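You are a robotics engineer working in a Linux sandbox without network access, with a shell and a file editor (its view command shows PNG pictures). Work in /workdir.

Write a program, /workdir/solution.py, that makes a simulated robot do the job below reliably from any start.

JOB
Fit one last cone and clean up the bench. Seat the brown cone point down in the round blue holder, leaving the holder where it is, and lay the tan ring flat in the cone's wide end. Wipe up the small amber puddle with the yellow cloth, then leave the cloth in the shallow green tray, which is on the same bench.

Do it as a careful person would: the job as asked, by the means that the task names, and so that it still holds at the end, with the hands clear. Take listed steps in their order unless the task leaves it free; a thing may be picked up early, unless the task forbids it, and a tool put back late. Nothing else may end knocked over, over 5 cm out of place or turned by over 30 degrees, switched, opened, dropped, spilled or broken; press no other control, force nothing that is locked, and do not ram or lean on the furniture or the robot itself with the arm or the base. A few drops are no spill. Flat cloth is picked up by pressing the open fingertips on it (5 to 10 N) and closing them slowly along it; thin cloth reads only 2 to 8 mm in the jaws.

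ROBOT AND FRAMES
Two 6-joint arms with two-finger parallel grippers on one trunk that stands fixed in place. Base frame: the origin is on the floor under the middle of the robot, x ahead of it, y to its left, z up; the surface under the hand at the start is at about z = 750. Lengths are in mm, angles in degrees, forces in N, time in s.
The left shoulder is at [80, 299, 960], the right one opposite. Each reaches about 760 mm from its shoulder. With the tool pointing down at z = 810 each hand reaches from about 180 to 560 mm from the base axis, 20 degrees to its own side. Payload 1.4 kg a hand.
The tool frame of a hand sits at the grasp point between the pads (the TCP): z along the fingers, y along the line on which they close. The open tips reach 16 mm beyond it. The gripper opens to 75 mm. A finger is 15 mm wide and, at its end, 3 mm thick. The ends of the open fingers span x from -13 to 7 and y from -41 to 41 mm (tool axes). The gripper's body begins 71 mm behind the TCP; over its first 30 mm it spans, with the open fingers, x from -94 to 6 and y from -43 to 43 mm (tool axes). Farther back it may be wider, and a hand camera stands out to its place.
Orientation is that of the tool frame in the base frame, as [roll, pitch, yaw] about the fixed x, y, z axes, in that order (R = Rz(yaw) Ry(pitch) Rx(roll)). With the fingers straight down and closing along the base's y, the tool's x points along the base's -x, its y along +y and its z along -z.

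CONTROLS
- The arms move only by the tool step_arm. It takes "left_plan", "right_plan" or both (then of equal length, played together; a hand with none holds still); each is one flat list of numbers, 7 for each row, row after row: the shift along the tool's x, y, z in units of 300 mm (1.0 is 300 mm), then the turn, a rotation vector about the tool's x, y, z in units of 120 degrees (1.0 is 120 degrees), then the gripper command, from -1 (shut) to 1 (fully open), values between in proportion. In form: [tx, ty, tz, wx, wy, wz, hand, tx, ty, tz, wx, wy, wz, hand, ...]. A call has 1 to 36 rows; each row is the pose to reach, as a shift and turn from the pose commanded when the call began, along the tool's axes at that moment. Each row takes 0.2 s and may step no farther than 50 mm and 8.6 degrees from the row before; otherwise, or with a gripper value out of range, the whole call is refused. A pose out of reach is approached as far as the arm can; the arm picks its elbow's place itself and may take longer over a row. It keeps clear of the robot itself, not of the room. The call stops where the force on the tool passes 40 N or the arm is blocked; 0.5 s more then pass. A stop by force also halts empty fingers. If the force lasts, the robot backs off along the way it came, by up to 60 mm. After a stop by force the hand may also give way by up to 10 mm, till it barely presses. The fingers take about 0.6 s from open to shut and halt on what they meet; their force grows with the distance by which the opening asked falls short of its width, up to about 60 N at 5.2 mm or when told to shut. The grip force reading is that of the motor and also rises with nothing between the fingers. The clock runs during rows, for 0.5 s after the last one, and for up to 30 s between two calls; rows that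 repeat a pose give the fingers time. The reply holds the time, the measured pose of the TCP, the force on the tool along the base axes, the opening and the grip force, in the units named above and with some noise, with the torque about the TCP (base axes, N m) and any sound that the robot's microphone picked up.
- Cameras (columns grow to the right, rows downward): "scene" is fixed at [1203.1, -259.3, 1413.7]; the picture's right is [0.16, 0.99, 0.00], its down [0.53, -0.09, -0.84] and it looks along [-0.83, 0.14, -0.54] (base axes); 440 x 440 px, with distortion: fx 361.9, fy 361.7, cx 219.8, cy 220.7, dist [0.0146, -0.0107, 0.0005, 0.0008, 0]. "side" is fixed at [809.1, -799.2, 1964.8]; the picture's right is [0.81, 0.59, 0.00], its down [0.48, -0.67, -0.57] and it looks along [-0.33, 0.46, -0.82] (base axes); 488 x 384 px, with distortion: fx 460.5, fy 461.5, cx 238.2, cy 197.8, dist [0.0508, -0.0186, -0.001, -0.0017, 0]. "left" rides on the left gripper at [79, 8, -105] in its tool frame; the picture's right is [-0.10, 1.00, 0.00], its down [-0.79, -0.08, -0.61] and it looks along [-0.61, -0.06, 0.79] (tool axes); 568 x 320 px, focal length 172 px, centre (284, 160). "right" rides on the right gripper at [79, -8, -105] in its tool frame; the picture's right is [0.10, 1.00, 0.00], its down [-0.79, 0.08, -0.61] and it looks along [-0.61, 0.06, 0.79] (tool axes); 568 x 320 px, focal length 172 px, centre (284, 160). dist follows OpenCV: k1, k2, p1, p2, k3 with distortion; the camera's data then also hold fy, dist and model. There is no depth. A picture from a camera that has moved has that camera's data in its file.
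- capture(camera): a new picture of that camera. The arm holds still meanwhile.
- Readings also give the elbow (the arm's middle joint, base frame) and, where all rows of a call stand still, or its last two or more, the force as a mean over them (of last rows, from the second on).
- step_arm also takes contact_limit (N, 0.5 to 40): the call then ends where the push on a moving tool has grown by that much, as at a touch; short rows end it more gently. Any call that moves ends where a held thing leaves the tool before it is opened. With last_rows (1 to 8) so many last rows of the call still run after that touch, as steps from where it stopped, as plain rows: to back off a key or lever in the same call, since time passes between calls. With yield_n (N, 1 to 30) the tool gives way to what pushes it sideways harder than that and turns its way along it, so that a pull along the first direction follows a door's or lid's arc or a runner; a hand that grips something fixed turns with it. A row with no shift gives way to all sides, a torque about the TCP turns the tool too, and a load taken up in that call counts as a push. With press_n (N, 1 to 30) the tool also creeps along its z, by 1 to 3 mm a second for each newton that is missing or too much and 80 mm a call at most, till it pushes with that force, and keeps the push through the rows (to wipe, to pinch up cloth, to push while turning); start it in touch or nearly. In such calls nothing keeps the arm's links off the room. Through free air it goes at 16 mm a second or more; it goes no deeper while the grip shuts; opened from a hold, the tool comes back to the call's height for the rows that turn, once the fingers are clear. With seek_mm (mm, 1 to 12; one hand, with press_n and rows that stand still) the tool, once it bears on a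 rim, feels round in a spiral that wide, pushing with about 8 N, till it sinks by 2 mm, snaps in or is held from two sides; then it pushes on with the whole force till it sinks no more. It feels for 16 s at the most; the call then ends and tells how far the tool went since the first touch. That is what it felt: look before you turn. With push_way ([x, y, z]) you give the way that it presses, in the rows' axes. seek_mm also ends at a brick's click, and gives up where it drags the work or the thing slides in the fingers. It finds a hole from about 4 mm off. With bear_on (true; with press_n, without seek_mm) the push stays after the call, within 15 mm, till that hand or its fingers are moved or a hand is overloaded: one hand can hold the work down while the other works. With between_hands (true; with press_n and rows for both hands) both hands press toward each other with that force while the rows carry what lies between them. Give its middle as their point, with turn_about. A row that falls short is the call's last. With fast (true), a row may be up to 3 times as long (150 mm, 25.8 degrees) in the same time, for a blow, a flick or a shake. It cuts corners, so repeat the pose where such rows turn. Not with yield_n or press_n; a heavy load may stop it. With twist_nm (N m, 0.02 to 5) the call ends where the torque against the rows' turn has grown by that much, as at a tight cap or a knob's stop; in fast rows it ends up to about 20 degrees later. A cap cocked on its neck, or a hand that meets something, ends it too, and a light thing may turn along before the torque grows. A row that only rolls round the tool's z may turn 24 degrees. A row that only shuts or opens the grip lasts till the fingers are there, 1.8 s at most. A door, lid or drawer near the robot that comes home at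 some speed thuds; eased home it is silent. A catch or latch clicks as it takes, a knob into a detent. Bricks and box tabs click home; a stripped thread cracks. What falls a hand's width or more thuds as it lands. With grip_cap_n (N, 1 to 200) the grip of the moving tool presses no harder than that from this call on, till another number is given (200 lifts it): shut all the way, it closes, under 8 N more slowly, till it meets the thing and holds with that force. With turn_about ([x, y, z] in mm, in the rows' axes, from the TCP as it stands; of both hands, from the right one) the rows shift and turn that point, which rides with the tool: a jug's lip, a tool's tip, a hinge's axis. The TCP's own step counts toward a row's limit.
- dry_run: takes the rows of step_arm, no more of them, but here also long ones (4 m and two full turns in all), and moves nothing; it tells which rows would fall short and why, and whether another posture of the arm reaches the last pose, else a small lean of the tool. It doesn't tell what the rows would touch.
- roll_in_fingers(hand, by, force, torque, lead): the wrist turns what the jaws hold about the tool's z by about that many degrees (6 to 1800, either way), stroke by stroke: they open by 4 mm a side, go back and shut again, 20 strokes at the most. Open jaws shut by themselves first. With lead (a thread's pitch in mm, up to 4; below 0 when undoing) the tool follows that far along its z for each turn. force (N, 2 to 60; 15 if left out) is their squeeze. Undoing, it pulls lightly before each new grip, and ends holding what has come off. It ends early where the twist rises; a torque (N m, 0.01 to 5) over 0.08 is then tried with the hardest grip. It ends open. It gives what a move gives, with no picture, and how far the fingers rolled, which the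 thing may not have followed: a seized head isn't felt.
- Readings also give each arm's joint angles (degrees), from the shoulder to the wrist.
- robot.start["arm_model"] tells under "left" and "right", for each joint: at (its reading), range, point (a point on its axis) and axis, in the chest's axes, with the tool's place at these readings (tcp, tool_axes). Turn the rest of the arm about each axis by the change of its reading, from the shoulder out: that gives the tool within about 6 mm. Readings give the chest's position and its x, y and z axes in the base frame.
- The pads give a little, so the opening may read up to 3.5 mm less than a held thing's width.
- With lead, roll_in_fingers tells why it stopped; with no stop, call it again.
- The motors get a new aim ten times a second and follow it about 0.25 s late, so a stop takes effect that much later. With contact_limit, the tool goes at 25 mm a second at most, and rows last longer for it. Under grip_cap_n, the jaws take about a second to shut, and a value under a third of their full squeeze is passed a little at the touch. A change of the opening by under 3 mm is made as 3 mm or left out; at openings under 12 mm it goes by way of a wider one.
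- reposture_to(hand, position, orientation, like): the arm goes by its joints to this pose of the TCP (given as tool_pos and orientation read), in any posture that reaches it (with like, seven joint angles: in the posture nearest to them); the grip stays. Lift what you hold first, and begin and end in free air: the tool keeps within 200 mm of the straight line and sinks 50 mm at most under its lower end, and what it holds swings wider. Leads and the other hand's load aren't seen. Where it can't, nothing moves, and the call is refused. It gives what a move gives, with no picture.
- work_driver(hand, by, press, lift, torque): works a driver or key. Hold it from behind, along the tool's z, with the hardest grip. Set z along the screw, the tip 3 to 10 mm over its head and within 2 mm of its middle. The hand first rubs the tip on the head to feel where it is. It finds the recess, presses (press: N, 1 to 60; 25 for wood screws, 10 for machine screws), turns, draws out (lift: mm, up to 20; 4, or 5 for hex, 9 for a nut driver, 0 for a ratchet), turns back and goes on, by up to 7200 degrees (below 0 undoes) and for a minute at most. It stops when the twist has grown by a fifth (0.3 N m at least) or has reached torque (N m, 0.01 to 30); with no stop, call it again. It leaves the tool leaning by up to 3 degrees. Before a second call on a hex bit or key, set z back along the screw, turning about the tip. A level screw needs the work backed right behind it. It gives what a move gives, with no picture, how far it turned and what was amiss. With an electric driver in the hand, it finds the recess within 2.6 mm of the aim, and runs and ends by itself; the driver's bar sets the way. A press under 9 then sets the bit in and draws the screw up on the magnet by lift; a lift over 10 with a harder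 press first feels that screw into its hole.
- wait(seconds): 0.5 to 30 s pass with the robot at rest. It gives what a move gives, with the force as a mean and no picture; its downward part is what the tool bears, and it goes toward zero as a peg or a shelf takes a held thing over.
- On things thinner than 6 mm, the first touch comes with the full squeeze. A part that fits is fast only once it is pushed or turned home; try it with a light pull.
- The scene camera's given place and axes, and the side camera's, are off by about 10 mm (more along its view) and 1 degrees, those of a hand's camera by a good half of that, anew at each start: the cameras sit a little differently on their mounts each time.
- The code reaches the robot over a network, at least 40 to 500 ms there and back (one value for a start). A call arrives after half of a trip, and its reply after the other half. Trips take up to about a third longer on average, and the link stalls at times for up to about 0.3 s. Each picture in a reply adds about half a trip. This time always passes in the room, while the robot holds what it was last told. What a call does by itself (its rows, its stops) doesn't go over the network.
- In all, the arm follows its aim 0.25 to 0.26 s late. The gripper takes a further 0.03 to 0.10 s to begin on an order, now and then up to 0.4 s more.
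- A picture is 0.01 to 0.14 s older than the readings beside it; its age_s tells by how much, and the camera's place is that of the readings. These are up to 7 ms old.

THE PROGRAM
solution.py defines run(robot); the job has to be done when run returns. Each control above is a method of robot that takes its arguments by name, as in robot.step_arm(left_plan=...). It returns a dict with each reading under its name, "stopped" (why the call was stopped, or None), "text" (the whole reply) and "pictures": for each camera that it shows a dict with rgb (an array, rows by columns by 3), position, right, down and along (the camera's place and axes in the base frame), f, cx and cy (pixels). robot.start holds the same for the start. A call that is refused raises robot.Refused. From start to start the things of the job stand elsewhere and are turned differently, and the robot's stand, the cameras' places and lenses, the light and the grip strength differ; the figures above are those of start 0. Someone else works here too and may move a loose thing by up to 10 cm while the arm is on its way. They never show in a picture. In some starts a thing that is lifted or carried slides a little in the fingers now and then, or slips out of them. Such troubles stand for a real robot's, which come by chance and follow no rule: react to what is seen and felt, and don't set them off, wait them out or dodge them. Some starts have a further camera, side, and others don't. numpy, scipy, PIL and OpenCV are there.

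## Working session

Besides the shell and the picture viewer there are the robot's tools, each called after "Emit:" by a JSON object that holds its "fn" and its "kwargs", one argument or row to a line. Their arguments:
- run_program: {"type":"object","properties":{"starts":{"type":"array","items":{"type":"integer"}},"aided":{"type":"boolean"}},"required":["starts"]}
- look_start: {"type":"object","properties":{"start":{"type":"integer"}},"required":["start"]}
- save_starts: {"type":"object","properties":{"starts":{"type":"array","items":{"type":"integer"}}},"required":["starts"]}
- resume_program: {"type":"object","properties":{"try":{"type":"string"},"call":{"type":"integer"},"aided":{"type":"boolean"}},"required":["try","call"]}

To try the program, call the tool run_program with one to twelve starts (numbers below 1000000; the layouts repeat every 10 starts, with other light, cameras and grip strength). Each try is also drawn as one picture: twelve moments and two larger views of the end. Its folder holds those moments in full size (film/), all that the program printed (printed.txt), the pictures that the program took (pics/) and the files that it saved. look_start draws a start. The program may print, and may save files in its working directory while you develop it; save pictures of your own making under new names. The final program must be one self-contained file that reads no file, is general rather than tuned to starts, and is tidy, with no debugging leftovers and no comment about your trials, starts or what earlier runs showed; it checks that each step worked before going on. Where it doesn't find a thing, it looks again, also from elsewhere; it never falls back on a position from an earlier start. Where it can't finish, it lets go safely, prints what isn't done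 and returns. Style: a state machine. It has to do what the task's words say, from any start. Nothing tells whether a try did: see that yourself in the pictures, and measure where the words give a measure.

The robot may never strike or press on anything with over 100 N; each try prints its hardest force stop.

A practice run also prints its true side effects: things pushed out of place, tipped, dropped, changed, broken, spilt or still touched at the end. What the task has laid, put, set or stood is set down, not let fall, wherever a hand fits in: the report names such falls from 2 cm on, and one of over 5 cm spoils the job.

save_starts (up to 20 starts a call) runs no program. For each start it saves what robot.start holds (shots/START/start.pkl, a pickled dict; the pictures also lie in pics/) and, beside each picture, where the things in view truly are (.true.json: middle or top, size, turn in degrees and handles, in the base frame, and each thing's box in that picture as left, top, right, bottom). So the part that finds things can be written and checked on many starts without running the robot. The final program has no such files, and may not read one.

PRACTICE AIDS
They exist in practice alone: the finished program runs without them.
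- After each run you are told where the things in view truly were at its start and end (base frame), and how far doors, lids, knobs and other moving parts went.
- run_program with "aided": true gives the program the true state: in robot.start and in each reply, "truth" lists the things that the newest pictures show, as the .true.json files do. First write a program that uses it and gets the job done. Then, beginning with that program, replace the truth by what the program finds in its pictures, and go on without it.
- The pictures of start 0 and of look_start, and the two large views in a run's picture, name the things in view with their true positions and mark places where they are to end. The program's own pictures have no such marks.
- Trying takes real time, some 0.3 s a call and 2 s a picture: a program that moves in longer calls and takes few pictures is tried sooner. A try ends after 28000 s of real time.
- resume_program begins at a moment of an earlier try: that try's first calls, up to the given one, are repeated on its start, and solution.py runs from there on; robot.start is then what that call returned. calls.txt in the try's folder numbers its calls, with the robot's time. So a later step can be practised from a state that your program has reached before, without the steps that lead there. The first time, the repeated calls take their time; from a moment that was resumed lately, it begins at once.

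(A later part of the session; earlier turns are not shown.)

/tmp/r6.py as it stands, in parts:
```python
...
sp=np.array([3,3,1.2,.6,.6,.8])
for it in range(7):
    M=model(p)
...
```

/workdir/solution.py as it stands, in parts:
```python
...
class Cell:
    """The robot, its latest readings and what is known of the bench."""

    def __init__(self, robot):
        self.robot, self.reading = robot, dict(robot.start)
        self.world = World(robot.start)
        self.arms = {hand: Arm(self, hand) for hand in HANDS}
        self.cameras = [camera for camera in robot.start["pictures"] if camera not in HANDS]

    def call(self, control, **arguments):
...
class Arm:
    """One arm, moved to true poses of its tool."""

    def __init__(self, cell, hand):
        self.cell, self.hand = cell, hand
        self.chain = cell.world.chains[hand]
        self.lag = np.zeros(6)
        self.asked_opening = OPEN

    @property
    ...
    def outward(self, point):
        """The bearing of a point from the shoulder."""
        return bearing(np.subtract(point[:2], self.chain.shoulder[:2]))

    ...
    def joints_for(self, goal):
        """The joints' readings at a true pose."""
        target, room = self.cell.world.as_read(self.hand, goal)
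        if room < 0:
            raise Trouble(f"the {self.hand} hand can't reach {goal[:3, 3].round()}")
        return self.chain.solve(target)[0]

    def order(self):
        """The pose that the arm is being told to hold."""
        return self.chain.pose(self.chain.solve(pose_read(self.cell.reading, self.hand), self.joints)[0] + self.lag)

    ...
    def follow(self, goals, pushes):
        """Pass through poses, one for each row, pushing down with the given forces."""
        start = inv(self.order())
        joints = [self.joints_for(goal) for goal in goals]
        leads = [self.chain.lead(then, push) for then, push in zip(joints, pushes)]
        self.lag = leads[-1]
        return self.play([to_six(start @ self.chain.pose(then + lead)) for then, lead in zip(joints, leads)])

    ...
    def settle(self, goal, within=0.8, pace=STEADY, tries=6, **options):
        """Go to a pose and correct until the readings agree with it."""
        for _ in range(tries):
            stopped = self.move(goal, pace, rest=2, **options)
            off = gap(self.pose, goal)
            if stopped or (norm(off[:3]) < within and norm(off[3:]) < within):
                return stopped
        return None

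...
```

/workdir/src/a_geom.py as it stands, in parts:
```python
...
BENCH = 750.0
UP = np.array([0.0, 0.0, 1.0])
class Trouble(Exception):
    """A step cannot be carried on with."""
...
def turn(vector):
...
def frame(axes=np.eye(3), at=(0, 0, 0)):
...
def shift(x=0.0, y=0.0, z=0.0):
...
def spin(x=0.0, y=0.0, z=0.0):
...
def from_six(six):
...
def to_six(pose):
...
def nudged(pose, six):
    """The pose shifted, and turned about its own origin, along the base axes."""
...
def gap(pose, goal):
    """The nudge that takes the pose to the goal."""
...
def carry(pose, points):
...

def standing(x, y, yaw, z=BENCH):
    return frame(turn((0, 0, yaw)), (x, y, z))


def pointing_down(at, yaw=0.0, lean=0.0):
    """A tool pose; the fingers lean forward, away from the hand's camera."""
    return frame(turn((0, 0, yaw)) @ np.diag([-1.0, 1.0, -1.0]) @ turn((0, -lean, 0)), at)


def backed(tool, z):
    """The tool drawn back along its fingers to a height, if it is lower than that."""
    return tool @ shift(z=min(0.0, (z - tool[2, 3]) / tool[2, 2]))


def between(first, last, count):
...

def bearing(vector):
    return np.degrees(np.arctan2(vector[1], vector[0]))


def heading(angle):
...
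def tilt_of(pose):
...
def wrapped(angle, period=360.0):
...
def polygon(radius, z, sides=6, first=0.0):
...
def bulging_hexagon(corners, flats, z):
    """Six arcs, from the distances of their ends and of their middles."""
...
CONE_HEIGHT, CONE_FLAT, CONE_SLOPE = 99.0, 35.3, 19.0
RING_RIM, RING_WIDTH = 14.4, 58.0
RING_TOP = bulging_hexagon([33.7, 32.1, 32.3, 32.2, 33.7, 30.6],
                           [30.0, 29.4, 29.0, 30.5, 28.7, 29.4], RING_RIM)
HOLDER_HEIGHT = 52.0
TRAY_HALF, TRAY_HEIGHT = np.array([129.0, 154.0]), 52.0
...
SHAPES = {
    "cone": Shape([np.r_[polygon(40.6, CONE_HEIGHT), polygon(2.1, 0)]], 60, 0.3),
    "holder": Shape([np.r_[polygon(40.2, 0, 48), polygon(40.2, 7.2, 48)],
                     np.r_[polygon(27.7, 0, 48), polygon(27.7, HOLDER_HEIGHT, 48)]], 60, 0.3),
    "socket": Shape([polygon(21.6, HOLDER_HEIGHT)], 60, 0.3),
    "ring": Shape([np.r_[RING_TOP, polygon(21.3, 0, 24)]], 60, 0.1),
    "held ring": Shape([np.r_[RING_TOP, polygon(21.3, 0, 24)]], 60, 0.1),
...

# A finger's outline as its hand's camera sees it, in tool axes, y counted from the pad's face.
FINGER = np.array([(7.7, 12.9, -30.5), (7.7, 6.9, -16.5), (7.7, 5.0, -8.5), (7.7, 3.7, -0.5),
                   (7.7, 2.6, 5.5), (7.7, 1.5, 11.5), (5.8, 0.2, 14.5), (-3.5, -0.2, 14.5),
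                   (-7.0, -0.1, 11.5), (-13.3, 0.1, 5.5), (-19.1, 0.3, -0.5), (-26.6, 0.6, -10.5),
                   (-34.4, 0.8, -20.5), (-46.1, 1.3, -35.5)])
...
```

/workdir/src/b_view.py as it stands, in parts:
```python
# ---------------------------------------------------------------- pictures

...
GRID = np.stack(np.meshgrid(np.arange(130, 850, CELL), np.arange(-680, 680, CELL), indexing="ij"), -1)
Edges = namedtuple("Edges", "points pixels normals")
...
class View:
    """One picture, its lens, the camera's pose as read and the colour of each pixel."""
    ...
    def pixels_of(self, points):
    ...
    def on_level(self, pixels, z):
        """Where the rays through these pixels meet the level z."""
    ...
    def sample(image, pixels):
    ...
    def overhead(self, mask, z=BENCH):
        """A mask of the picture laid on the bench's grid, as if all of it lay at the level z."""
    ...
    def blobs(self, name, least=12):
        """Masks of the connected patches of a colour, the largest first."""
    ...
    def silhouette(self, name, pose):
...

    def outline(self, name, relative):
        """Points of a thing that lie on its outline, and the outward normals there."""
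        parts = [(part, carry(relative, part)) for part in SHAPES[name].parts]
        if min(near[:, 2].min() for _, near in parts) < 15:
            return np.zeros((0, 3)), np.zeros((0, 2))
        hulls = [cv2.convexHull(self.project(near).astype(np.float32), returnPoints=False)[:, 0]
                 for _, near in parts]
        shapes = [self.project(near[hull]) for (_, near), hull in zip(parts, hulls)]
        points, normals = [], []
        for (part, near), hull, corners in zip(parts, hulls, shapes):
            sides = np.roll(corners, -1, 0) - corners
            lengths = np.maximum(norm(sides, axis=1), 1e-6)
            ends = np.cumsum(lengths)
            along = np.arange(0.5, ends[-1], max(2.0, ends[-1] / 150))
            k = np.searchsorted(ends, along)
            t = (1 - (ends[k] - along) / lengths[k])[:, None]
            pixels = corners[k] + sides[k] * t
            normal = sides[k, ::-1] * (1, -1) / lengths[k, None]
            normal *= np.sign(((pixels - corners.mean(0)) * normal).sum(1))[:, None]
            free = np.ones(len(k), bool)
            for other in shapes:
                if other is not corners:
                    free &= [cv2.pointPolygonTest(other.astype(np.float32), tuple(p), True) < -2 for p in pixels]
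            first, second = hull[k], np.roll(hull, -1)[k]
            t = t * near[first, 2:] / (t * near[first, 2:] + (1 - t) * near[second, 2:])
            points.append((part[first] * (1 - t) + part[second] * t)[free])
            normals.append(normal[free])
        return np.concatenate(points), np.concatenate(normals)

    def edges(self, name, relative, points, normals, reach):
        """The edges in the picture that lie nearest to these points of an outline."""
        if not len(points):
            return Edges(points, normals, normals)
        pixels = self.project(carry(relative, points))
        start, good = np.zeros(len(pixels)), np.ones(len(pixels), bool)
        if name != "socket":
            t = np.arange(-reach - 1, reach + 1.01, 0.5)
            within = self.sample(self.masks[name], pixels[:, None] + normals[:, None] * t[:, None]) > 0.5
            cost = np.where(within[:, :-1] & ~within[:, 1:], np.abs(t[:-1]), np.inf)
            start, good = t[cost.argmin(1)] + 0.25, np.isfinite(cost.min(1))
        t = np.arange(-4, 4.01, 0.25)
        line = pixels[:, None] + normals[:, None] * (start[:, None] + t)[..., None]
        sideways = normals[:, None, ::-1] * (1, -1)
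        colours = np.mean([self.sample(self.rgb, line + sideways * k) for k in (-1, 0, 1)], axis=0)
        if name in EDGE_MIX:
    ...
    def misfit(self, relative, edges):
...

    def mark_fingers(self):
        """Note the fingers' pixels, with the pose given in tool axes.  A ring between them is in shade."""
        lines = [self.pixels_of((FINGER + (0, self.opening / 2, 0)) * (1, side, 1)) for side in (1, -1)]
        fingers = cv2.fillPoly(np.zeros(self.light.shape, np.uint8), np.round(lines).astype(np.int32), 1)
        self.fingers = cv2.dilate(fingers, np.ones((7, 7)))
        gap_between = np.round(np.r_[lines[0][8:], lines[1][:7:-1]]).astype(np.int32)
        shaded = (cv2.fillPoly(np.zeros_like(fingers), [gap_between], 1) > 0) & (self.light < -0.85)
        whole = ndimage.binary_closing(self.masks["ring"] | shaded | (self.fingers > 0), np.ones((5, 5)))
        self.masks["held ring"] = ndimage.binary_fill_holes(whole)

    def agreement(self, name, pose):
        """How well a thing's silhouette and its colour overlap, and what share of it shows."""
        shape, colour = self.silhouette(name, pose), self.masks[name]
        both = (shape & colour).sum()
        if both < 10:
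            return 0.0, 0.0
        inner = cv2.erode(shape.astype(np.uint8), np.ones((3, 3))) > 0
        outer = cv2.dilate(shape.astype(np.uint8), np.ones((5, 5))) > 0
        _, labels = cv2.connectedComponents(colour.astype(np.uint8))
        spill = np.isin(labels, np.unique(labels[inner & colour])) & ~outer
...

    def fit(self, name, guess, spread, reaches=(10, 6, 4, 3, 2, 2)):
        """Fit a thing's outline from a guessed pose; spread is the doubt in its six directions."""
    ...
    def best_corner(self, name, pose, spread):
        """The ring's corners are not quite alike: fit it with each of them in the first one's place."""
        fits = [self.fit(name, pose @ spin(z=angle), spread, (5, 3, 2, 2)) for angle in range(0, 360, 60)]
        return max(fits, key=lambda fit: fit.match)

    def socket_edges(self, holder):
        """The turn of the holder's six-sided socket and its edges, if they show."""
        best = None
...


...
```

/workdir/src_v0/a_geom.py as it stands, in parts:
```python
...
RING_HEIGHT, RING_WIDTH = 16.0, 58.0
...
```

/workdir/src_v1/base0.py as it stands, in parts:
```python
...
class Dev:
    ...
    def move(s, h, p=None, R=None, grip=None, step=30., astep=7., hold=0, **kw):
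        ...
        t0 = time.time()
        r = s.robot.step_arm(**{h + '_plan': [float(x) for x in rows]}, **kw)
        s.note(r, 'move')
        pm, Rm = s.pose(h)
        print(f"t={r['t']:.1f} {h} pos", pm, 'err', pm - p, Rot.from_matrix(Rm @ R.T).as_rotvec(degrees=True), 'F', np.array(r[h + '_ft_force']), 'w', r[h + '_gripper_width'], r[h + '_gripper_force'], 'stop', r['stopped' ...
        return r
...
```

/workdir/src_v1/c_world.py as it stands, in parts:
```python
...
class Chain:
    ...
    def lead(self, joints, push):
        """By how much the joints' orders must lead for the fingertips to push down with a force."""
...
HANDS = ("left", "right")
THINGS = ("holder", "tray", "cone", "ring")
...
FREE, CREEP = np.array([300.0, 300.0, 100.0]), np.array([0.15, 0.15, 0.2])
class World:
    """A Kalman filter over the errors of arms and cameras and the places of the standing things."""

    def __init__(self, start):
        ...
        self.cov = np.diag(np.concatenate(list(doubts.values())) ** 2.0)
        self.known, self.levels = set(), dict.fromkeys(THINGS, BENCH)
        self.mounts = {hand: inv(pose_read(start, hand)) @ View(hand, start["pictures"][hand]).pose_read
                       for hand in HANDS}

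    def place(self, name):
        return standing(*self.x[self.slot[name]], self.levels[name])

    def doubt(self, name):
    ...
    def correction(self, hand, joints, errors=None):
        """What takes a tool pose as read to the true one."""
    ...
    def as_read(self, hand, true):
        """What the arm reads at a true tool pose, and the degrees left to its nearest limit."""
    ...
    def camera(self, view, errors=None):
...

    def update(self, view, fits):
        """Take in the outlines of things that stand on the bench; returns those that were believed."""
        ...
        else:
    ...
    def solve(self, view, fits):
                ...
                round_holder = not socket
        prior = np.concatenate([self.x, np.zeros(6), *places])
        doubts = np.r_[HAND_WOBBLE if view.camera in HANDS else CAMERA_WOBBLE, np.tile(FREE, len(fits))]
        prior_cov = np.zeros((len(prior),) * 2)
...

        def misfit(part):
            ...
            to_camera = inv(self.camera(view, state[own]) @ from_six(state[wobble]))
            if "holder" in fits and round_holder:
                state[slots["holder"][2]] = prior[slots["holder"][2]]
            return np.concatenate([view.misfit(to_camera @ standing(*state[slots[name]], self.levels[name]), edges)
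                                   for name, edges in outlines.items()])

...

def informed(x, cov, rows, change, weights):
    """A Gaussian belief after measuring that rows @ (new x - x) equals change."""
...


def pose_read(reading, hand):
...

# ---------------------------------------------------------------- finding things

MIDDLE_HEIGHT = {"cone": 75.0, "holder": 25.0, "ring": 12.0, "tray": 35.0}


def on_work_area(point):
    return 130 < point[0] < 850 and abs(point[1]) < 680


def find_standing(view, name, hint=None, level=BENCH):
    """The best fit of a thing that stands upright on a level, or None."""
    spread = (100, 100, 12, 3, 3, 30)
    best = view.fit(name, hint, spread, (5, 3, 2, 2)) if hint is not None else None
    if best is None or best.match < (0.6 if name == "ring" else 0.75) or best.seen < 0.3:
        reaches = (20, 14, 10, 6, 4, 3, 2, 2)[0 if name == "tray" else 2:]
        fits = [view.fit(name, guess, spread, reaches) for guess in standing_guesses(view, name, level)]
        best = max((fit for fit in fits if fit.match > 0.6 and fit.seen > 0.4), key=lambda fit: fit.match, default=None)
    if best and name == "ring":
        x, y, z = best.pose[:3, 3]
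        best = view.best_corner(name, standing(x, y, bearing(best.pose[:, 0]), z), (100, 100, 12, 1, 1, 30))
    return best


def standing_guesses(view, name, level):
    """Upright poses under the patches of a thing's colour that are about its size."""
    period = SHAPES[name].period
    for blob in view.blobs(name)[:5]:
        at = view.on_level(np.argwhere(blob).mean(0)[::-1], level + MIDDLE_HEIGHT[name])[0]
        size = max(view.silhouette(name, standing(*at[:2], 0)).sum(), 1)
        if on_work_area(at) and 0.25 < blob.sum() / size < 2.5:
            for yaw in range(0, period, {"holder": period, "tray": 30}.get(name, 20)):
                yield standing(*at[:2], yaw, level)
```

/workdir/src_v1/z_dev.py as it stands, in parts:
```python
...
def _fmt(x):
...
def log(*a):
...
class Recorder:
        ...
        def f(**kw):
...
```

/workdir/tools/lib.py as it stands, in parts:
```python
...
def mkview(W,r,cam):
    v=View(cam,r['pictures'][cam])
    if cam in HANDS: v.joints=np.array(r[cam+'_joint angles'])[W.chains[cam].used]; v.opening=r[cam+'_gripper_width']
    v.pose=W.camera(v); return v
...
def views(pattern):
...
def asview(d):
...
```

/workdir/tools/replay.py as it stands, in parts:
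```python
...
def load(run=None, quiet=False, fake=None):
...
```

```bash
cd /workdir && sed -i 's/^p=np.r_.*/p=np.r_[34.5,32.5,32.5,32.6,33.9,31.1,30.8,29.5,29.2,30.8,28.9,30.1,14.3,19,16.6]/; s/range(7)/range(6)/' /tmp/r6.py && python3 /tmp/r6.py | tail -4
python3 - <<'E'
s=open('/workdir/src/a_geom.py').read()
old=s[s.index("RING_RIM, RING_WIDTH"):s.index("HOLDER_HEIGHT =")]
new='''RING_RIM, RING_HEIGHT, RING_WIDTH = 14.4, 16.0, 58.0
RING_TOP = bulging_hexagon([34.4, 32.4, 32.4, 32.5, 33.9, 31.1],
                           [30.7, 29.5, 29.2, 30.7, 28.9, 30.0], RING_RIM)
'''
s=s.replace(old,new).replace('np.r_[RING_TOP, polygon(21.3, 0, 24)]','np.r_[RING_TOP, polygon(19.2, 0)]')
open('/workdir/src/a_geom.py','w').write(s)
E
python3 /tmp/r5.py | awk '{print $1,$2,$3,$4,$5,$6,$9,$10,$11,$12,$13,$14,$15,$16,$17,$18,$19,$20,$21,$22,$23,$24,$25,$26,$27,$28,$29}' | cut -c1-120
```

```text
4 [34.3 32.4 32.5 32.7 33.9 30.9 30.6 29.5 29.3 30.9 28.8 30.  14.5 18.3 16.9] {'ring': array([0.21, 0.29]), 'held ring': array([0.18, 0.3 ])}
5 [34.3 32.4 32.6 32.7 33.9 30.9 30.6 29.5 29.3 30.9 28.8 30.  14.5 18.2 16.9] {'ring': array([0.21, 0.29]), 'held ring': array([0.17, 0.28])}
ring [ 0.71  0.15 -0.54  0.04 -0.35  0.16] [0.36 0.2  0.37 0.23 0.35 0.25]
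held ring [-1.46  0.89  1.02 -0.23 -0.52  0.  ] [1.95 1.51 1.08 0.42 0.24 0.19]
11 109 m 0.25 c 0.86 n 48 chg [ 9.9 0.1 -15.1 1.9 2. 0. ] z 1.1 10.4 tilt 2.3 0 yaw 0.0 rep 17.9
11 111 m 0.30 c 0.90 n 72 chg [ 3.8 2.5 -2.8 -0.3 -0.7 -0.6] z 0.2 1.1 tilt 1.1 1 yaw 1.7 rep 6.1 
11 117 m 0.25 c 0.70 n 75 chg [ 3.6 2.5 -3.3 -2. -3.9 2.2] z 0.4 1.8 tilt 5.8 1 yaw -0.8 rep 2.7 
12 29 m 0.34 c 0.99 n 74 chg [-1.6 -0.9 -0.5 -0. -1.1 0.1] z -1.5 -0.6 tilt 0.6 0 yaw -0.3 rep 0.2  
12 31 m 0.32 c 0.80 n 55 chg [ 0.6 1.1 -11.1 -0.9 -6.5 -0.9] z -1.8 8.8 tilt 6.7 1 yaw 0.8 rep 10.6 
12 36 m 0.35 c 0.93 n 77 chg [ 0.1 -0.2 -3.7 0.6 -0. 0.2] z -1.9 1.6 tilt 0.6 0 yaw -0.6 rep 0.2 
13 35 m 0.37 c 0.99 n 68 chg [-1.2 0.2 -0. -0. -1. 0.2] z -0.4 -0.1 tilt 0.8 0 yaw -0.4 rep 0.2  
13 37 m 0.37 c 0.97 n 68 chg [-0.3 2. 3.1 0.4 -3.8 0.1] z 1.7 -1.2 tilt 4.1 3 yaw -0.1 rep 0.2  
13 40 m 0.28 c 0.94 n 44 chg [ 2. 2.1 -4.2 0.8 -1.5 1.8] z 2.0 5.5 tilt 1.8 3 yaw -2.5 rep 15.6 
14 32 m 0.28 c 0.91 n 55 chg [ 2.2 -0.2 -1.2 0.8 -1.3 -0.1] z -0.8 -0.7 tilt 1.9 1 yaw -0.4 rep 1.4 
14 34 m 0.29 c 0.87 n 71 chg [ 4.3 -0.3 -4.8 0.8 -0.5 0.5] z -0.8 1.7 tilt 0.8 1 yaw -1.2 rep 3.6 
14 39 m 0.28 c 0.77 n 67 chg [ 4.3 1.3 -6.2 -2.8 -6.5 -1.3] z 0.1 3.8 tilt 7.4 1 yaw 2.0 rep 1.5 
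15 31 m 0.23 c 0.99 n 46 chg [ 1.1 -0.8 2.2 -0.5 -0.4 0.8] z 1.6 -0.8 tilt 1.0 0 yaw -0.1 rep 0.7 
15 33 m 0.34 c 0.97 n 74 chg [ 1.6 1.4 2.3 -0.4 -1.7 0.9] z 1.7 -0.9 tilt 2.5 1 yaw -0.4 rep 14.7 
15 41 m 0.34 c 0.95 n 76 chg [ 2.6 -0.4 0.9 -0.6 -0.8 0.8] z 3.0 1.5 tilt 1.7 1 yaw 0.5 rep 30.4 
16 29 m 0.35 c 0.99 n 72 chg [-0.1 0.5 -0.7 0.3 -0.8 0. ] z -0.7 0.0 tilt 1.1 0 yaw 0.5 rep 0.2 
16 31 m 0.35 c 0.97 n 73 chg [-0.1 1.6 0.1 0.2 -1.2 0.1] z -0.3 -0.4 tilt 1.5 1 yaw 0.6 rep 0.5  
16 34 m 0.31 c 0.84 n 77 chg [ 2.6 0.3 -6. 0.1 2.1 -0.6] z -0.0 5.0 tilt 2.0 0 yaw 1.0 rep 6.2 
17 28 m 0.18 c 0.92 n 54 chg [ 1.1 -0.9 2.2 0.2 -3.2 -1.2] z 1.4 -1.1 tilt 3.7 0 yaw -0.4 rep 4.7 
17 30 m 0.29 c 0.91 n 69 chg [ 4.6 0.3 -3.1 0.2 -0.6 -0.6] z 0.9 1.8 tilt 0.8 0 yaw -1.2 rep 0.2 
17 33 m 0.26 c 0.81 n 79 chg [ 6.8 0.2 -7. -2.4 0.6 -0.1] z 1.1 4.6 tilt 2.7 0 yaw -0.7 rep 11.9 
18 38 m 0.38 c 0.99 n 76 chg [-0.4 0.5 -3. 0.3 -1.2 -0.3] z -2.4 0.6 tilt 1.2 0 yaw 0.4 rep 1.0  
18 40 m 0.36 c 0.98 n 63 chg [-1. 0.7 -0.6 0.6 -1.9 -0.3] z -2.1 -1.2 tilt 2.8 1 yaw 0.2 rep 0.2  
18 43 m 0.38 c 0.97 n 78 chg [-0. -0.3 -4.1 0.3 -0.6 -0.3] z -3.3 0.7 tilt 0.9 0 yaw 0.7 rep 0.6  
19 34 m 0.22 c 0.91 n 34 chg [-0.7 -0.7 -0.5 0.5 -0.7 0.9] z 0.5 1.2 tilt 0.9 1 yaw -2.3 rep 2.2  
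19 36 m 0.30 c 0.89 n 69 chg [ 1.6 0.6 -4. -0.6 -0.3 0.3] z -0.0 3.0 tilt 0.6 1 yaw -1.3 rep 2.1 
19 39 m 0.30 c 0.91 n 65 chg [ 1.5 0.2 -3.9 -0.3 -0.3 0.8] z -0.2 2.7 tilt 0.6 1 yaw -1.9 rep 2.3 
20 32 m 0.37 c 0.99 n 76 chg [-1. -0. -0.3 -0.5 -1.3 0.3] z -0.9 -0.4 tilt 1.0 0 yaw 0.9 rep 0.3  
20 34 m 0.36 c 0.96 n 78 chg [-0.4 0.9 0.5 -0.4 -1.7 0.8] z -0.4 -0.7 tilt 1.9 1 yaw -0.2 rep 0.1  
20 38 m 0.39 c 0.99 n 77 chg [-0.9 -0.8 -0.2 -0.4 -1.2 0.5] z -0.9 -0.5 tilt 0.8 1 yaw 0.5 rep 0.5  
21 30 m 0.36 c 0.97 n 70 chg [ 1.2 -1.1 -1.1 -0.3 -0.7 -1.2] z 0.8 1.6 tilt 0.3 1 yaw -0.3 rep 1.7 
21 32 m 0.38 c 0.96 n 71 chg [ 0.2 1.9 -1.3 0.4 -1.4 -1. ] z -0.2 0.9 tilt 1.4 1 yaw -0.7 rep 1.0
21 35 m 0.38 c 0.97 n 73 chg [ 1.5 0.5 -1.9 0.4 -0.6 -1.4] z -0.5 1.0 tilt 0.6 0 yaw -0.2 rep 0.1 
22 31 m 0.37 c 0.99 n 75 chg [ 1.1 -0.3 -0.6 0.3 -0.7 -0.1] z -0.3 -0.0 tilt 0.3 0 yaw 0.2 rep 0.4 
22 33 m 0.37 c 0.98 n 74 chg [ 1.5 0.7 -0.7 0.4 -1.5 -0.2] z -0.9 -0.6 tilt 1.7 0 yaw -0.6 rep 0.1 
22 37 m 0.39 c 0.97 n 77 chg [ 1.9 -0.4 -1.5 0.5 -0.7 -0.2] z -1.2 -0.3 tilt 0.7 0 yaw -0.2 rep 0.3 
```

```bash
cd /workdir && python3 - <<'E'
s=open('src/b_view.py').read()
old=s[s.index("    def mark_fingers("):s.index("    def agreement(")]
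s=s.replace(old,'')
s=s.replace('''    def socket_edges(''','''    def fit_held_ring(self, held):
        """Fit the ring wherever it has slid between the pads; all poses are in the tool's axes."""
        lines = [self.pixels_of((FINGER + (0, self.opening / 2, 0)) * (1, side, 1)) for side in (1, -1)]
        blank = np.zeros(self.light.shape, np.uint8)
        self.fingers = cv2.dilate(cv2.fillPoly(blank.copy(), np.int32(lines), 1), np.ones((7, 7)))
        shade = cv2.fillPoly(blank, [np.int32(np.r_[lines[0][7:], lines[1][:6:-1]])], 1) & (self.light < -0.85)
        self.masks["held ring"] = ring = self.masks["ring"] | (shade > 0)
        slides = np.array([(x, 0, z) for x in np.arange(-12, 12.1, 1.0) for z in np.arange(-10, 10.1, 2.0)])
        choices = []
        for pivot in range(-24, 25, 3):
            pose = nudged(held @ shift(z=RING_RIM), np.array([0, 0, 0, 0, pivot, 0.0])) @ shift(z=-RING_RIM)
            points, normals = self.outline("held ring", inv(self.pose) @ pose)
            pixels = self.pixels_of((carry(pose, points) + slides[:, None]).reshape(-1, 3))
            pixels = pixels.reshape(len(slides), -1, 2)
            parted = sum(self.sample(ring, pixels - k * normals) - self.sample(ring, pixels + k * normals)
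                         for k in (1, 3))
            scores = (parted * (1 - self.sample(self.fingers, pixels))).sum(1)
            scores -= 0.7 * norm(slides, axis=1) + 0.4 * abs(pivot)
            choices.append((scores.max(), shift(*slides[scores.argmax()]) @ pose))
        return self.fit("held ring", max(choices, key=lambda choice: choice[0])[1], (4, 1.5, 4, 1.5, 5, 1.5), (3, 2, 2))

    def socket_edges(''')
s=s.replace('''        if name != "socket":
            t =''','''        if name not in ("socket", "held ring"):
            t =''')
open('src/b_view.py','w').write(s)
s=open('src/a_geom.py').read()
s=s.replace('polygon(19.2, 0)]','polygon(18.9, 0)]')
open('src/a_geom.py','w').write(s)
E
cat > /tmp/r5.py <<'E'
exec(open('/workdir/tools/lib.py').read())
A=views('014_*'); rng=np.random.default_rng(0); R=[]
for run in sorted({d['run'] for d in A}):
    V=[d for d in A if d['run']==run and d['state']=='lay_ring']
    for d in V:
        v=asview(d); tool=d['left']; v.pose=inv(tool)@v.pose; t=d['truth']['tan ring']
        lean=np.degrees(np.arctan2(-tool[2,0],-tool[2,2])); lean=15 if lean<20 else 25
        guess=inv(pointing_down(RING_RIM*UP,0,lean)@shift(x=.5,z=-10))
        guess=min((guess@spin(z=a) for a in range(0,360,30)),key=lambda p:abs(wrapped(bearing((tool@p)[:,0])-t['yaw'])))
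        t0=time.time(); f=v.fit_held_ring(guess); dt=time.time()-t0
        g2=nudged(guess,np.r_[rng.choice([-6,6]),0,rng.choice([-5,5]),0,rng.choice([-12,12]),0]); f2=v.fit_held_ring(g2)
        P=tool@f.pose; c=carry(P,(0,0,8))
        close=(1/(1+v.misfit(inv(v.pose)@f.pose,f.edges)**2)).mean()
        R.append([f.match,close,f.seen,len(f.edges.points),*gap(guess@shift(z=14),f.pose@shift(z=14)),c[2]-t['centre'][2],tilt_of(P)-t['tilt'],norm(gap(f.pose,f2.pose)),f2.match])
        if R[-1][-2]>3 or abs(R[-1][-3])>2.5: print(run,d['k'],np.round(R[-1],2))
print(np.percentile(R,[0,10,50,90,100],axis=0).round(2),dt)
E
python3 /tmp/r5.py
```

```text
014_start14 32 [ 0.63  0.88  0.6  69.    1.82 -0.39 -0.02 -0.12 -2.21 -0.67 -1.59  1.42  6.62  0.62]
014_start17 28 [ 0.71  0.88  0.75 74.    2.96 -0.85 -0.56  0.67 -1.13 -0.1   0.6   1.66  6.15  0.69]
014_start17 30 [ 0.81  0.85  0.78 76.    1.99  0.21  1.45 -0.16 -3.44 -1.39 -1.2   3.68 11.64  0.75]
014_start17 33 [ 0.79  0.81  0.78 75.   -0.22  0.52  4.19 -1.07 -6.99  0.39 -2.55  7.35  0.22  0.8 ]
014_start19 36 [ 0.78  0.83  0.76 73.   -3.35  0.6   4.87 -0.05 -5.78 -0.24 -3.02  4.46  1.18  0.77]
014_start19 39 [ 0.92  0.92  0.76 76.   -0.16 -0.23 -0.81 -0.8  -2.14 -0.37  0.63  1.11  9.68  0.9 ]
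[[ 0.63  0.81  0.57 67.   -3.35 -1.12 -4.14 -1.07 -6.99 -1.39 -3.02 -0.7   0.02  0.62]
 [ 0.74  0.84  0.7  69.5  -1.64 -0.79 -2.86 -0.52 -3.29 -0.89 -1.73  0.42  0.03  0.73]
 [ 0.9   0.96  0.78 75.   -0.19 -0.03 -0.29  0.07 -1.54 -0.06 -0.34  1.28  0.89  0.9 ]
 [ 0.98  0.99  0.85 77.    2.98  1.44  2.82  0.49 -0.68  0.57  1.14  2.4   4.3   0.97]
 [ 0.99  0.99  0.88 79.    4.49  2.66  5.32  1.18 -0.53  0.82  1.57  7.35 11.64  0.99]] 0.05488181114196777
```

```bash
cd /workdir && grep -h -A1 "MOVED" runs/01[45]_start*/log.txt | grep -v '^--' | cut -c1-130; cat > /tmp/r7.py <<'E'
exec(open('/workdir/tools/lib.py').read())
A=views('014_*'); out=[]
for d in A:
    if d['state']=='seat_cone':
        v=asview(d); f=find_standing(v,'holder')
        out.append((d['run'][9:],d['k'],None if f is None else bool(v.socket_edges(f.pose))))
print(out)
for d in [d for d in A if d['k']==0 and d['camera']=='left'][:6]:
    v=asview(d); h=d['truth']['cone holder']['centre']; L=v.overhead(v.light>-0.6); i=np.argmin(abs(GRID[0,:,1]-h[1]+150))
    print(h, GRID[:,0,0][np.nonzero(L[:,i])[0][:1]], GRID[:,0,0][np.nonzero(v.overhead(v.light>-99)[:,i])[0][:1]])
E
python3 /tmp/r7.py; cat shots/0/pics/000_scene.true.json | python3 -c "
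import json,sys
for t in json.load(sys.stdin)['things'] if False else (lambda j: j if isinstance(j,list) else next(v for v in j.values() if isinstance(v,list)))(json.load(sys.stdin)): print({k:v for k,v in t.items() if k in('name','centre','size','top')})"
```

```text
[42 78] MOVED? tray [143.8 22.8 -0.0] 0.52
[42 78] survey right holder:(0.96 0.67 True) tray:(0.67 0.52 False) (holder [445.1 291.6 30.3])
[45 76] MOVED? tray [84.7 47.4 -0.2] 0.71
[45 76] survey right holder:(0.95 0.64 True) tray:(0.67 0.71 True) (tray [525.4 -263.7 28.2]) (holder [448.4 291.6 -30.7])
[46 76] MOVED? tray [-85.0 -47.4 0.1] 0.98
[46 76] survey scene holder:(0.94 0.53 True) tray:(0.97 0.98 True) (tray [440.1 -311.6 28.2]) (holder [448.4 291.0 -30.7])
[44 68] MOVED? cone [-221.2 88.0 4.7] 0.45
[44 68] survey right holder:(0.93 0.63 True) cone:(0.63 0.45 False) (holder [461.4 284.7 -29.1])
[24 34] MOVED? cone [-0.8 -0.8 29.4] 0.41
[24 34] survey left holder:(0.95 0.66 True) cone:(0.75 0.41 False) ring:(0.91 0.9 True) (holder [497.4 240.5 32.2]) (ring [444.6 3
[89 185] MOVED? tray [1460.0 278.2 -88.4] 0.43
[89 185] survey right tray:(0.8 0.43 False)
[0 0] MOVED? tray [-31.9 83.5 -2.3] 0.42
[0 0] survey left holder:(0.97 0.86 True) tray:(0.87 0.42 False) cone:(0.97 0.87 True) ring:(0.9 0.82 True) (holder [445.7 198.3 2
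[('11', 12, None), ('11', 14, False), ('11', 16, False), ('11', 19, False), ('12', 10, True), ('12', 12, True), ('12', 15, False), ('13', 14, True), ('13', 16, False), ('13', 19, False), ('14', 12, True), ('14', 14, False), ('14', 17, False), ('15', 10, False), ('15', 12, False), ('15', 14, False), ('16', 10, True), ('16', 12, True), ('16', 15, False), ('17', 10, True), ('17', 12, False), ('17', 14, False), ('18', 12, False), ('18', 14, False), ('18', 16, False), ('18', 22, False), ('19', 10, True), ('19', 12, True), ('19', 15, False), ('20', 14, False), ('20', 16, False), ('20', 18, False), ('21', 11, None), ('21', 13, False), ('21', 15, False), ('22', 12, True), ('22', 14, True), ('22', 16, False)]
[500.0, 240.0, 776.0] [192.] [146.]
[450.0, 290.0, 776.0] [196.] [158.]
[400.0, 290.0, 776.0] [188.] [136.]
[450.0, 190.0, 776.0] [222.] [222.]
[500.0, 190.0, 776.0] [206.] [176.]
[450.0, 190.0, 776.0] [206.] [190.]
{'name': 'brown cone', 'centre': [334.0, 251.0, 799.0], 'size': [82.0, 71.0, 99.0]}
{'name': 'blue cone holder', 'top': [450.0, 290.0, 755.0], 'size': [36.0, 36.0]}
{'name': 'tan ring', 'centre': [324.0, 383.0, 758.0], 'size': [67.0, 58.0, 16.0]}
{'name': 'yellow wiping cloth', 'centre': [608.0, 50.0, 751.0]}
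{'name': 'green packing tray', 'centre': [404.0, -357.0, 775.0], 'size': [250.0, 300.0, 50.0]}
{'name': 'cone holder', 'centre': [450.0, 290.0, 776.0], 'size': [84.0, 80.0, 52.0]}
{'name': 'glue bottle', 'centre': [570.0, 450.0, 804.0], 'size': [34.0, 23.0, 108.0]}
```

```bash
cd /workdir && python3 - <<'E'
s=open('src/a_geom.py').read()
s=s.replace('''def backed(tool, z):
    """The tool drawn back along its fingers to a height, if it is lower than that."""
    return tool @ shift(z=min(0.0, (z - tool[2, 3]) / tool[2, 2]))
''','''def backed(tool, z):
    """The tool at a height, if it is lower: drawn back along its fingers, then raised."""
    tool = tool @ shift(z=-np.clip((z - tool[2, 3]) / -tool[2, 2], 0, 120))
    return shift(z=max(0.0, z - tool[2, 3])) @ tool
''')
s=s.replace('''def bearing(vector):''','''def six_turns(pose):
    return [pose @ spin(z=angle) for angle in range(0, 360, 60)]


def nearest_turn(pose, other):
    """A six-sided thing's pose, in the turn that comes nearest to another pose."""
    return min(six_turns(pose), key=lambda turned: norm(gap(other, turned)[3:]))


def bearing(vector):''')
s=s.replace('''
# A finger's outline''','''
# The ways in which a thing can rest on the bench, the usual one first.
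UPRIGHT = np.eye(4)
ON_ITS_SIDE = shift(x=-60, z=1.7) @ spin(y=90 - CONE_SLOPE) @ spin(z=-90)
UPSIDE_DOWN = shift(z=RING_HEIGHT) @ spin(x=180)
RESTS = {"holder": [UPRIGHT], "tray": [UPRIGHT], "cone": [UPRIGHT, ON_ITS_SIDE], "ring": [UPRIGHT, UPSIDE_DOWN]}

# A finger's outline''')
s=s.replace('''def pointing_down(''','''def footing(pose):
    """The x, y and yaw of a pose."""
    return np.array([*pose[:2, 3], bearing(pose[:, 0])])


def pointing_down(''')
s=s.replace('''def standing(x, y, yaw, z=BENCH):
    return frame(turn((0, 0, yaw)), (x, y, z))''','''def standing(x, y, yaw, z=BENCH):
    return frame(turn((0, 0, yaw)), (x, y, z))''')
open('src/a_geom.py','w').write(s)

s=open('src/b_view.py').read()
s=s.replace('''        fits = [self.fit(name, pose @ spin(z=angle), spread, (5, 3, 2, 2)) for angle in range(0, 360, 60)]
''','''        fits = [self.fit(name, turned, spread, (5, 3, 2, 2)) for turned in six_turns(pose)]
''')
s=s.replace('''    def outline(self''','''    def shows(self, name, pose):
        """The share of a thing's silhouette that has its colour."""
        shape = self.silhouette(name, pose)
        return self.masks[name][shape].sum() / max(shape.sum(), 50)

    def outline(self''')
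open('src/b_view.py','w').write(s)

s=open('src/c_world.py').read()
s=s.replace('''        self.known, self.levels = set(), dict.fromkeys(THINGS, BENCH)
''','''        self.rests = {}
''')
s=s.replace('''    """A Kalman filter over the errors of arms and cameras and the places of the standing things."""''','''    """A Kalman filter over the errors of arms and cameras and the places of the things at rest."""''')
s=s.replace('''    def place(self, name):
        return standing(*self.x[self.slot[name]], self.levels[name])
''','''    def knows(self, name):
        return name in self.rests

    def forget(self, name):
        self.rests.pop(name, None)

    def place(self, name):
        return standing(*self.x[self.slot[name]]) @ self.rests[name]
''')
old=s[s.index("    def update(self, view, fits):"):s.index("        prior = np.concatenate([self.x, np.zeros(6), *places])")]
new='''    def update(self, view, sightings):
        """Take in the outlines of things at rest; returns the names of those that were believed."""
        sightings = dict(sightings)
        while sightings:
            x, cov, slots, worst, cost = self.solve(view, sightings)
            if cost < 1.0:
                break
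            del sightings[worst]
        else:
            return set()
        believed = set()
        for name, (fit, rest) in sightings.items():
            old, new = self.slot[name], slots[name]
            if self.knows(name):
                rows = np.zeros((3, len(x)))
                rows[:, old], rows[:, new] = -np.eye(3), np.eye(3)
                change = x[new] - x[old]
                change[2] = wrapped(change[2], period_of(name, rest))
                pixel = norm(fit.pose[:3, 3] - view.pose[:3, 3]) / view.focal[0]
                noise = (np.array([0.3, 0.3, 0.3 if name == "tray" else 2.0]) * pixel) ** 2
                cov[old, old] += np.square(CREEP)
                if change @ np.linalg.solve(rows @ cov @ rows.T + np.diag(noise), change) < 30:
                    x, cov = informed(x, cov, rows, -change, 1 / noise)
                    believed.add(name)
                    continue
                log("MOVED?", name, change, fit.match, fit.seen)  #dev
                if fit.match < 0.8 or fit.seen < 0.5:
                    continue
            # The thing is new or was moved: its fresh place takes over from the old one.
            order = np.arange(len(x))
            order[old], order[new] = new, old
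            x, cov = x[order], cov[np.ix_(order, order)]
            self.rests[name] = rest
            believed.add(name)
        size = len(self.x)
        self.x, self.cov = x[:size], cov[:size, :size]
        view.pose = self.camera(view) @ from_six(x[size:size + 6])
        return believed

    def solve(self, view, sightings):
        """The state enlarged by this picture's own pose error and fresh places of the things in it."""
        size, own = len(self.x), self.slot[view.camera]
        wobble = np.arange(size, size + 6)
        slots = {name: size + 6 + 3 * k + np.arange(3) for k, name in enumerate(sightings)}
        outlines, places, round_holder = {}, [], False
        for name, (fit, rest) in sightings.items():
            pose, outlines[name] = fit.pose, fit.edges
            if name == "holder":
                socket = view.socket_edges(pose)
                round_holder = not socket
                if socket:
                    pose = socket[0]
                    outer = fit.edges._replace(points=carry(inv(pose) @ fit.pose, fit.edges.points))
                    outlines[name] = Edges(*map(np.concatenate, zip(outer, socket[1])))
            places.append(footing(pose @ inv(rest)))
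'''
s=s.replace(old,new)
s=s.replace('np.tile(FREE, len(fits))','np.tile(FREE, len(sightings))')
s=s.replace('''            if "holder" in fits and round_holder:''','''            if round_holder:''')
s=s.replace('''            return np.concatenate([view.misfit(to_camera @ standing(*state[slots[name]], self.levels[name]), edges)
                                   for name, edges in outlines.items()])''','''            return np.concatenate([view.misfit(to_camera @ standing(*state[slots[name]]) @ rest, outlines[name])
                                   for name, (_, rest) in sightings.items()])''')
s=s.replace('''def informed(''','''def period_of(name, rest):
    """The turn about the vertical that leaves a resting thing alike."""
    return SHAPES[name].period if abs(rest[2, 2]) > 0.9999 else 360


def informed(''')
old=s[s.index("# ---------------------------------------------------------------- finding things"):]
new='''# ---------------------------------------------------------------- finding things

Sighting = namedtuple("Sighting", "fit rest")
MIDDLE_HEIGHT = {"cone": 70.0, "holder": 25.0, "ring": 12.0, "tray": 35.0}
AT_REST = (100, 100, 12, 3, 3, 30)


def on_work_area(point):
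    return 130 < point[0] < 850 and abs(point[1]) < 680


def guesses(view, name, rest):
    """Poses of a resting thing under the patches of its colour that are about its size."""
    middle, period = carry(rest, MIDDLE_HEIGHT[name] * UP), period_of(name, rest)
    for blob in view.blobs(name)[:5]:
        at = view.on_level(np.argwhere(blob).mean(0)[::-1], BENCH + middle[2])[0]
        for yaw in range(0, period, {"holder": period, "tray": 30}.get(name, 20)):
            pose = standing(*at[:2], yaw) @ shift(*-middle[:2]) @ rest
            if on_work_area(at) and 0.25 < blob.sum() / max(view.silhouette(name, pose).sum(), 1) < 2.5:
                yield pose


def sight(view, name, rest, hint=None):
    """A thing that rests in a given way: where it was if it is still there, else anywhere; or None."""
    best = None if hint is None else view.fit(name, hint, AT_REST, (5, 3, 2, 2))
    if best is None or best.match < (0.6 if name == "ring" else 0.75) or best.seen < 0.3:
        reaches = (20, 14, 10, 6, 4, 3, 2, 2)[0 if name == "tray" else 2:]
        fits = [view.fit(name, guess, AT_REST, reaches) for guess in guesses(view, name, rest)]
        fits = [fit for fit in fits if fit.match > 0.6 and fit.seen > 0.4 and on_work_area(fit.pose[:, 3])]
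        if not fits:
            return None
        best = max(fits, key=lambda fit: fit.match)
    if name == "ring":
        base = best.pose @ inv(rest)
        best = view.best_corner(name, standing(*footing(base), base[2, 3]) @ rest, (100, 100, 12, 1, 1, 30))
    return Sighting(best, rest)


def sight_anew(view, name):
    """A thing in whichever rest fits it best, with the usual one favoured; or None."""
    best, to_beat = None, 0.0
    for rest in RESTS[name]:
        sighting = sight(view, name, rest) if to_beat < 0.97 else None
        if sighting and sighting.fit.match > to_beat:
            best, to_beat = sighting, sighting.fit.match + 0.05
    return best
'''
s=s.replace(old,new)
open('src/c_world.py','w').write(s)
E
cat > src/d_arm.py <<'E'
# ---------------------------------------------------------------- moving and looking

OPEN, MOST_ROWS = 75.0, 36
CLEAR_HEIGHT = BENCH + 150
# Degrees by which friction leaves each joint behind its order, at the least.
FRICTION = np.array([0.12, 0.45, 0.3, 0.15, 0.2, 0.2])
# Paces, in mm and degrees for each row.
FAST, STEADY, SLOW = (30.0, 7.0), (15.0, 4.0), (5.0, 2.0)


class Cell:
    """The robot, its latest readings and what is known of the bench."""

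    def __init__(self, robot):
        self.robot, self.reading = robot, dict(robot.start)
        self.world = World(robot.start)
        self.arms = {hand: Arm(self, hand) for hand in HANDS}
        self.fixed_cameras = [camera for camera in robot.start["pictures"] if camera not in HANDS]

    def call(self, control, **arguments):
        try:
            reply = getattr(self.robot, control)(**arguments)
        except self.robot.Refused as refusal:
            raise Trouble(f"a call was refused: {refusal}") from None
        self.reading.update(reply)
        return reply

    def view(self, camera, fresh=True):
        picture = (self.call("capture", camera=camera) if fresh else self.robot.start)["pictures"][camera]
        view = View(camera, picture)
        if camera in HANDS:
            view.joints, view.opening = self.arms[camera].joints, self.arms[camera].opening
        view.pose = self.world.camera(view)
        return view

    def survey(self, view, names):
        """Measure these things in a picture; returns the names of those that were found."""
        world = self.world
        sightings = {name: sight(view, name, world.rests[name], world.place(name)) if world.knows(name)
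                     else sight_anew(view, name) for name in names}
        found = world.update(view, {name: sighting for name, sighting in sightings.items() if sighting})
        log("survey", view.camera, *[f"{n}{'' if s.rest[2, 2] > 0.9 else '*'}:{s.fit.match:.2f}/{s.fit.seen:.2f}" + (_fmt(world.x[world.slot[n]]) if n in found else "NO") for n, s in sightings.items() if s])  #dev
        return found


class Arm:
    """One arm, moved to true poses of its tool."""

    def __init__(self, cell, hand):
        self.cell, self.hand = cell, hand
        self.chain = cell.world.chains[hand]
        self.lag = np.zeros(6)
        self.asked_opening = OPEN

    @property
    def joints(self):
        return np.array(self.cell.reading[self.hand + "_joint angles"])[self.chain.used]

    @property
    def opening(self):
        return self.cell.reading[self.hand + "_gripper_width"]

    @property
    def pose(self):
        return self.cell.world.correction(self.hand, self.joints) @ pose_read(self.cell.reading, self.hand)

    def outward(self, point):
        """The bearing of a point from the shoulder."""
        return bearing(np.subtract(point[:2], self.chain.shoulder[:2]))

    def room(self, *poses):
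        """The degrees that the joints have left at the tightest of some poses; below 0: out of reach."""
        room = np.inf
        for pose in poses:
            room = min(room, self.cell.world.as_read(self.hand, pose)[1])
            if room < 0:
                break
        return room

    def play(self, steps, openings=None, **options):
        """Play rows, each a shift and turn in the tool's axes."""
        openings = [self.asked_opening] * len(steps) if openings is None else openings
        rows = [np.r_[step[:3] / 300, step[3:] / 120, 2 * opening / OPEN - 1]
                for step, opening in zip(steps, openings)]
        self.asked_opening = openings[-1]
        stopped = self.cell.call("step_arm", **{self.hand + "_plan": np.ravel(rows).tolist()}, **options)["stopped"]
        if stopped:
            self.lag = np.zeros(6)
            raise Trouble(f"the {self.hand} arm was stopped: {stopped}")

    def joints_for(self, goal):
        """The joints' readings at a true pose."""
        target, room = self.cell.world.as_read(self.hand, goal)
        if room < 0:
            raise Trouble(f"the {self.hand} hand can't reach {goal[:3, 3].round()}")
        return self.chain.solve(target)[0]

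    def order(self):
        """The pose that the arm is being told to hold."""
        return self.chain.pose(self.chain.solve(pose_read(self.cell.reading, self.hand), self.joints)[0] + self.lag)

    def move(self, goal, pace=FAST, rest=1, opening=None, push=0.0):
        """Go straight to a pose, allowing for the joints' friction and for a push downward there."""
        then = self.joints_for(goal)
        target = self.chain.pose(then)
        way = gap(pose_read(self.cell.reading, self.hand), target)
        before = self.chain.solve(nudged(target, -way * min(1.0, 15 / max(norm(way), 1e-6))), then)[0]
        trend = np.tanh((then - before) / 0.3)
        lag = self.chain.lead(then, push) + FRICTION * trend
        lag += np.clip(self.lag, -FRICTION, FRICTION) * (1 - np.abs(trend))
        whole = to_six(inv(self.order()) @ self.chain.pose(then + lag))
        self.lag = lag
        stretch = abs(np.diff(1 / np.sin(np.radians([self.joints[2], then[2]]) / 2))[0])
        count = int(np.ceil(max(norm(whole[:3]) / pace[0], norm(whole[3:]) / pace[1], 9 * stretch, 1)))
        count = min(count, MOST_ROWS - rest)
        if opening is not None:
            self.asked_opening = opening
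        self.play([whole * min(k + 1, count) / count for k in range(count + rest)])
        log("move", self.hand, goal[:3, 3], "off", gap(goal, self.pose), "F", np.array(self.cell.reading[self.hand + "_ft_force"]), "w", self.opening, "el", self.joints[2])  #dev

    def follow(self, goals, pushes):
        """Pass through poses, one for each row, pushing down with the given forces."""
        start = inv(self.order())
        joints = [self.joints_for(goal) for goal in goals]
        leads = [self.chain.lead(then, push) for then, push in zip(joints, pushes)]
        self.lag = leads[-1]
        self.play([to_six(start @ self.chain.pose(then + lead)) for then, lead in zip(joints, leads)])

    def rise(self, pace=FAST):
        """Come up to a height that clears all that stands on the bench, drawing in if the reach is short."""
        if self.pose[2, 3] < CLEAR_HEIGHT - 10:
            top, inward = backed(self.pose, CLEAR_HEIGHT), -heading(self.outward(self.pose[:, 3]))
            tops = [shift(*inward * distance) @ top for distance in (0, 15, 30, 50, 80)]
            self.move(next((top for top in tops if self.room(top) > 0), top), pace, rest=0)

    def travel(self, goal, opening=None):
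        """Go above a pose, over all that stands on the bench."""
        self.rise()
        self.move(backed(goal, CLEAR_HEIGHT), opening=opening)

    def settle(self, goal, within, pace=STEADY, opening=None):
        """Go to a pose and correct until the readings agree with it."""
        for _ in range(6):
            self.move(goal, pace, rest=2, opening=opening)
            off = gap(self.pose, goal)
            if norm(off[:3]) < within and norm(off[3:]) < within:
                return
        if norm(off[:3]) > 8:
            raise Trouble(f"the {self.hand} hand didn't get to {goal[:3, 3].round()}")

    def open(self, opening, rows):
        """Let go gently."""
        openings = [*np.linspace(self.opening, opening, rows + 1)[1:], opening]
        self.play([np.zeros(6)] * len(openings), openings)

    def grip(self, opening, rows, force):
        """Shut the fingers over so many rows, and wait till they have come to rest."""
        openings = [*np.linspace(self.asked_opening, opening, rows + 1)[1:], opening]
        self.play([np.zeros(6)] * len(openings), openings, grip_cap_n=force)
        for _ in range(4):
            before = self.opening
            self.play([np.zeros(6)])
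            log("grip", self.hand, opening, before, "->", self.opening, self.cell.reading[self.hand + "_gripper_force"], "F", np.array(self.cell.reading[self.hand + "_ft_force"]))  #dev
            if abs(self.opening - before) < 0.5:
                return
E
```

```text
(no output)
```

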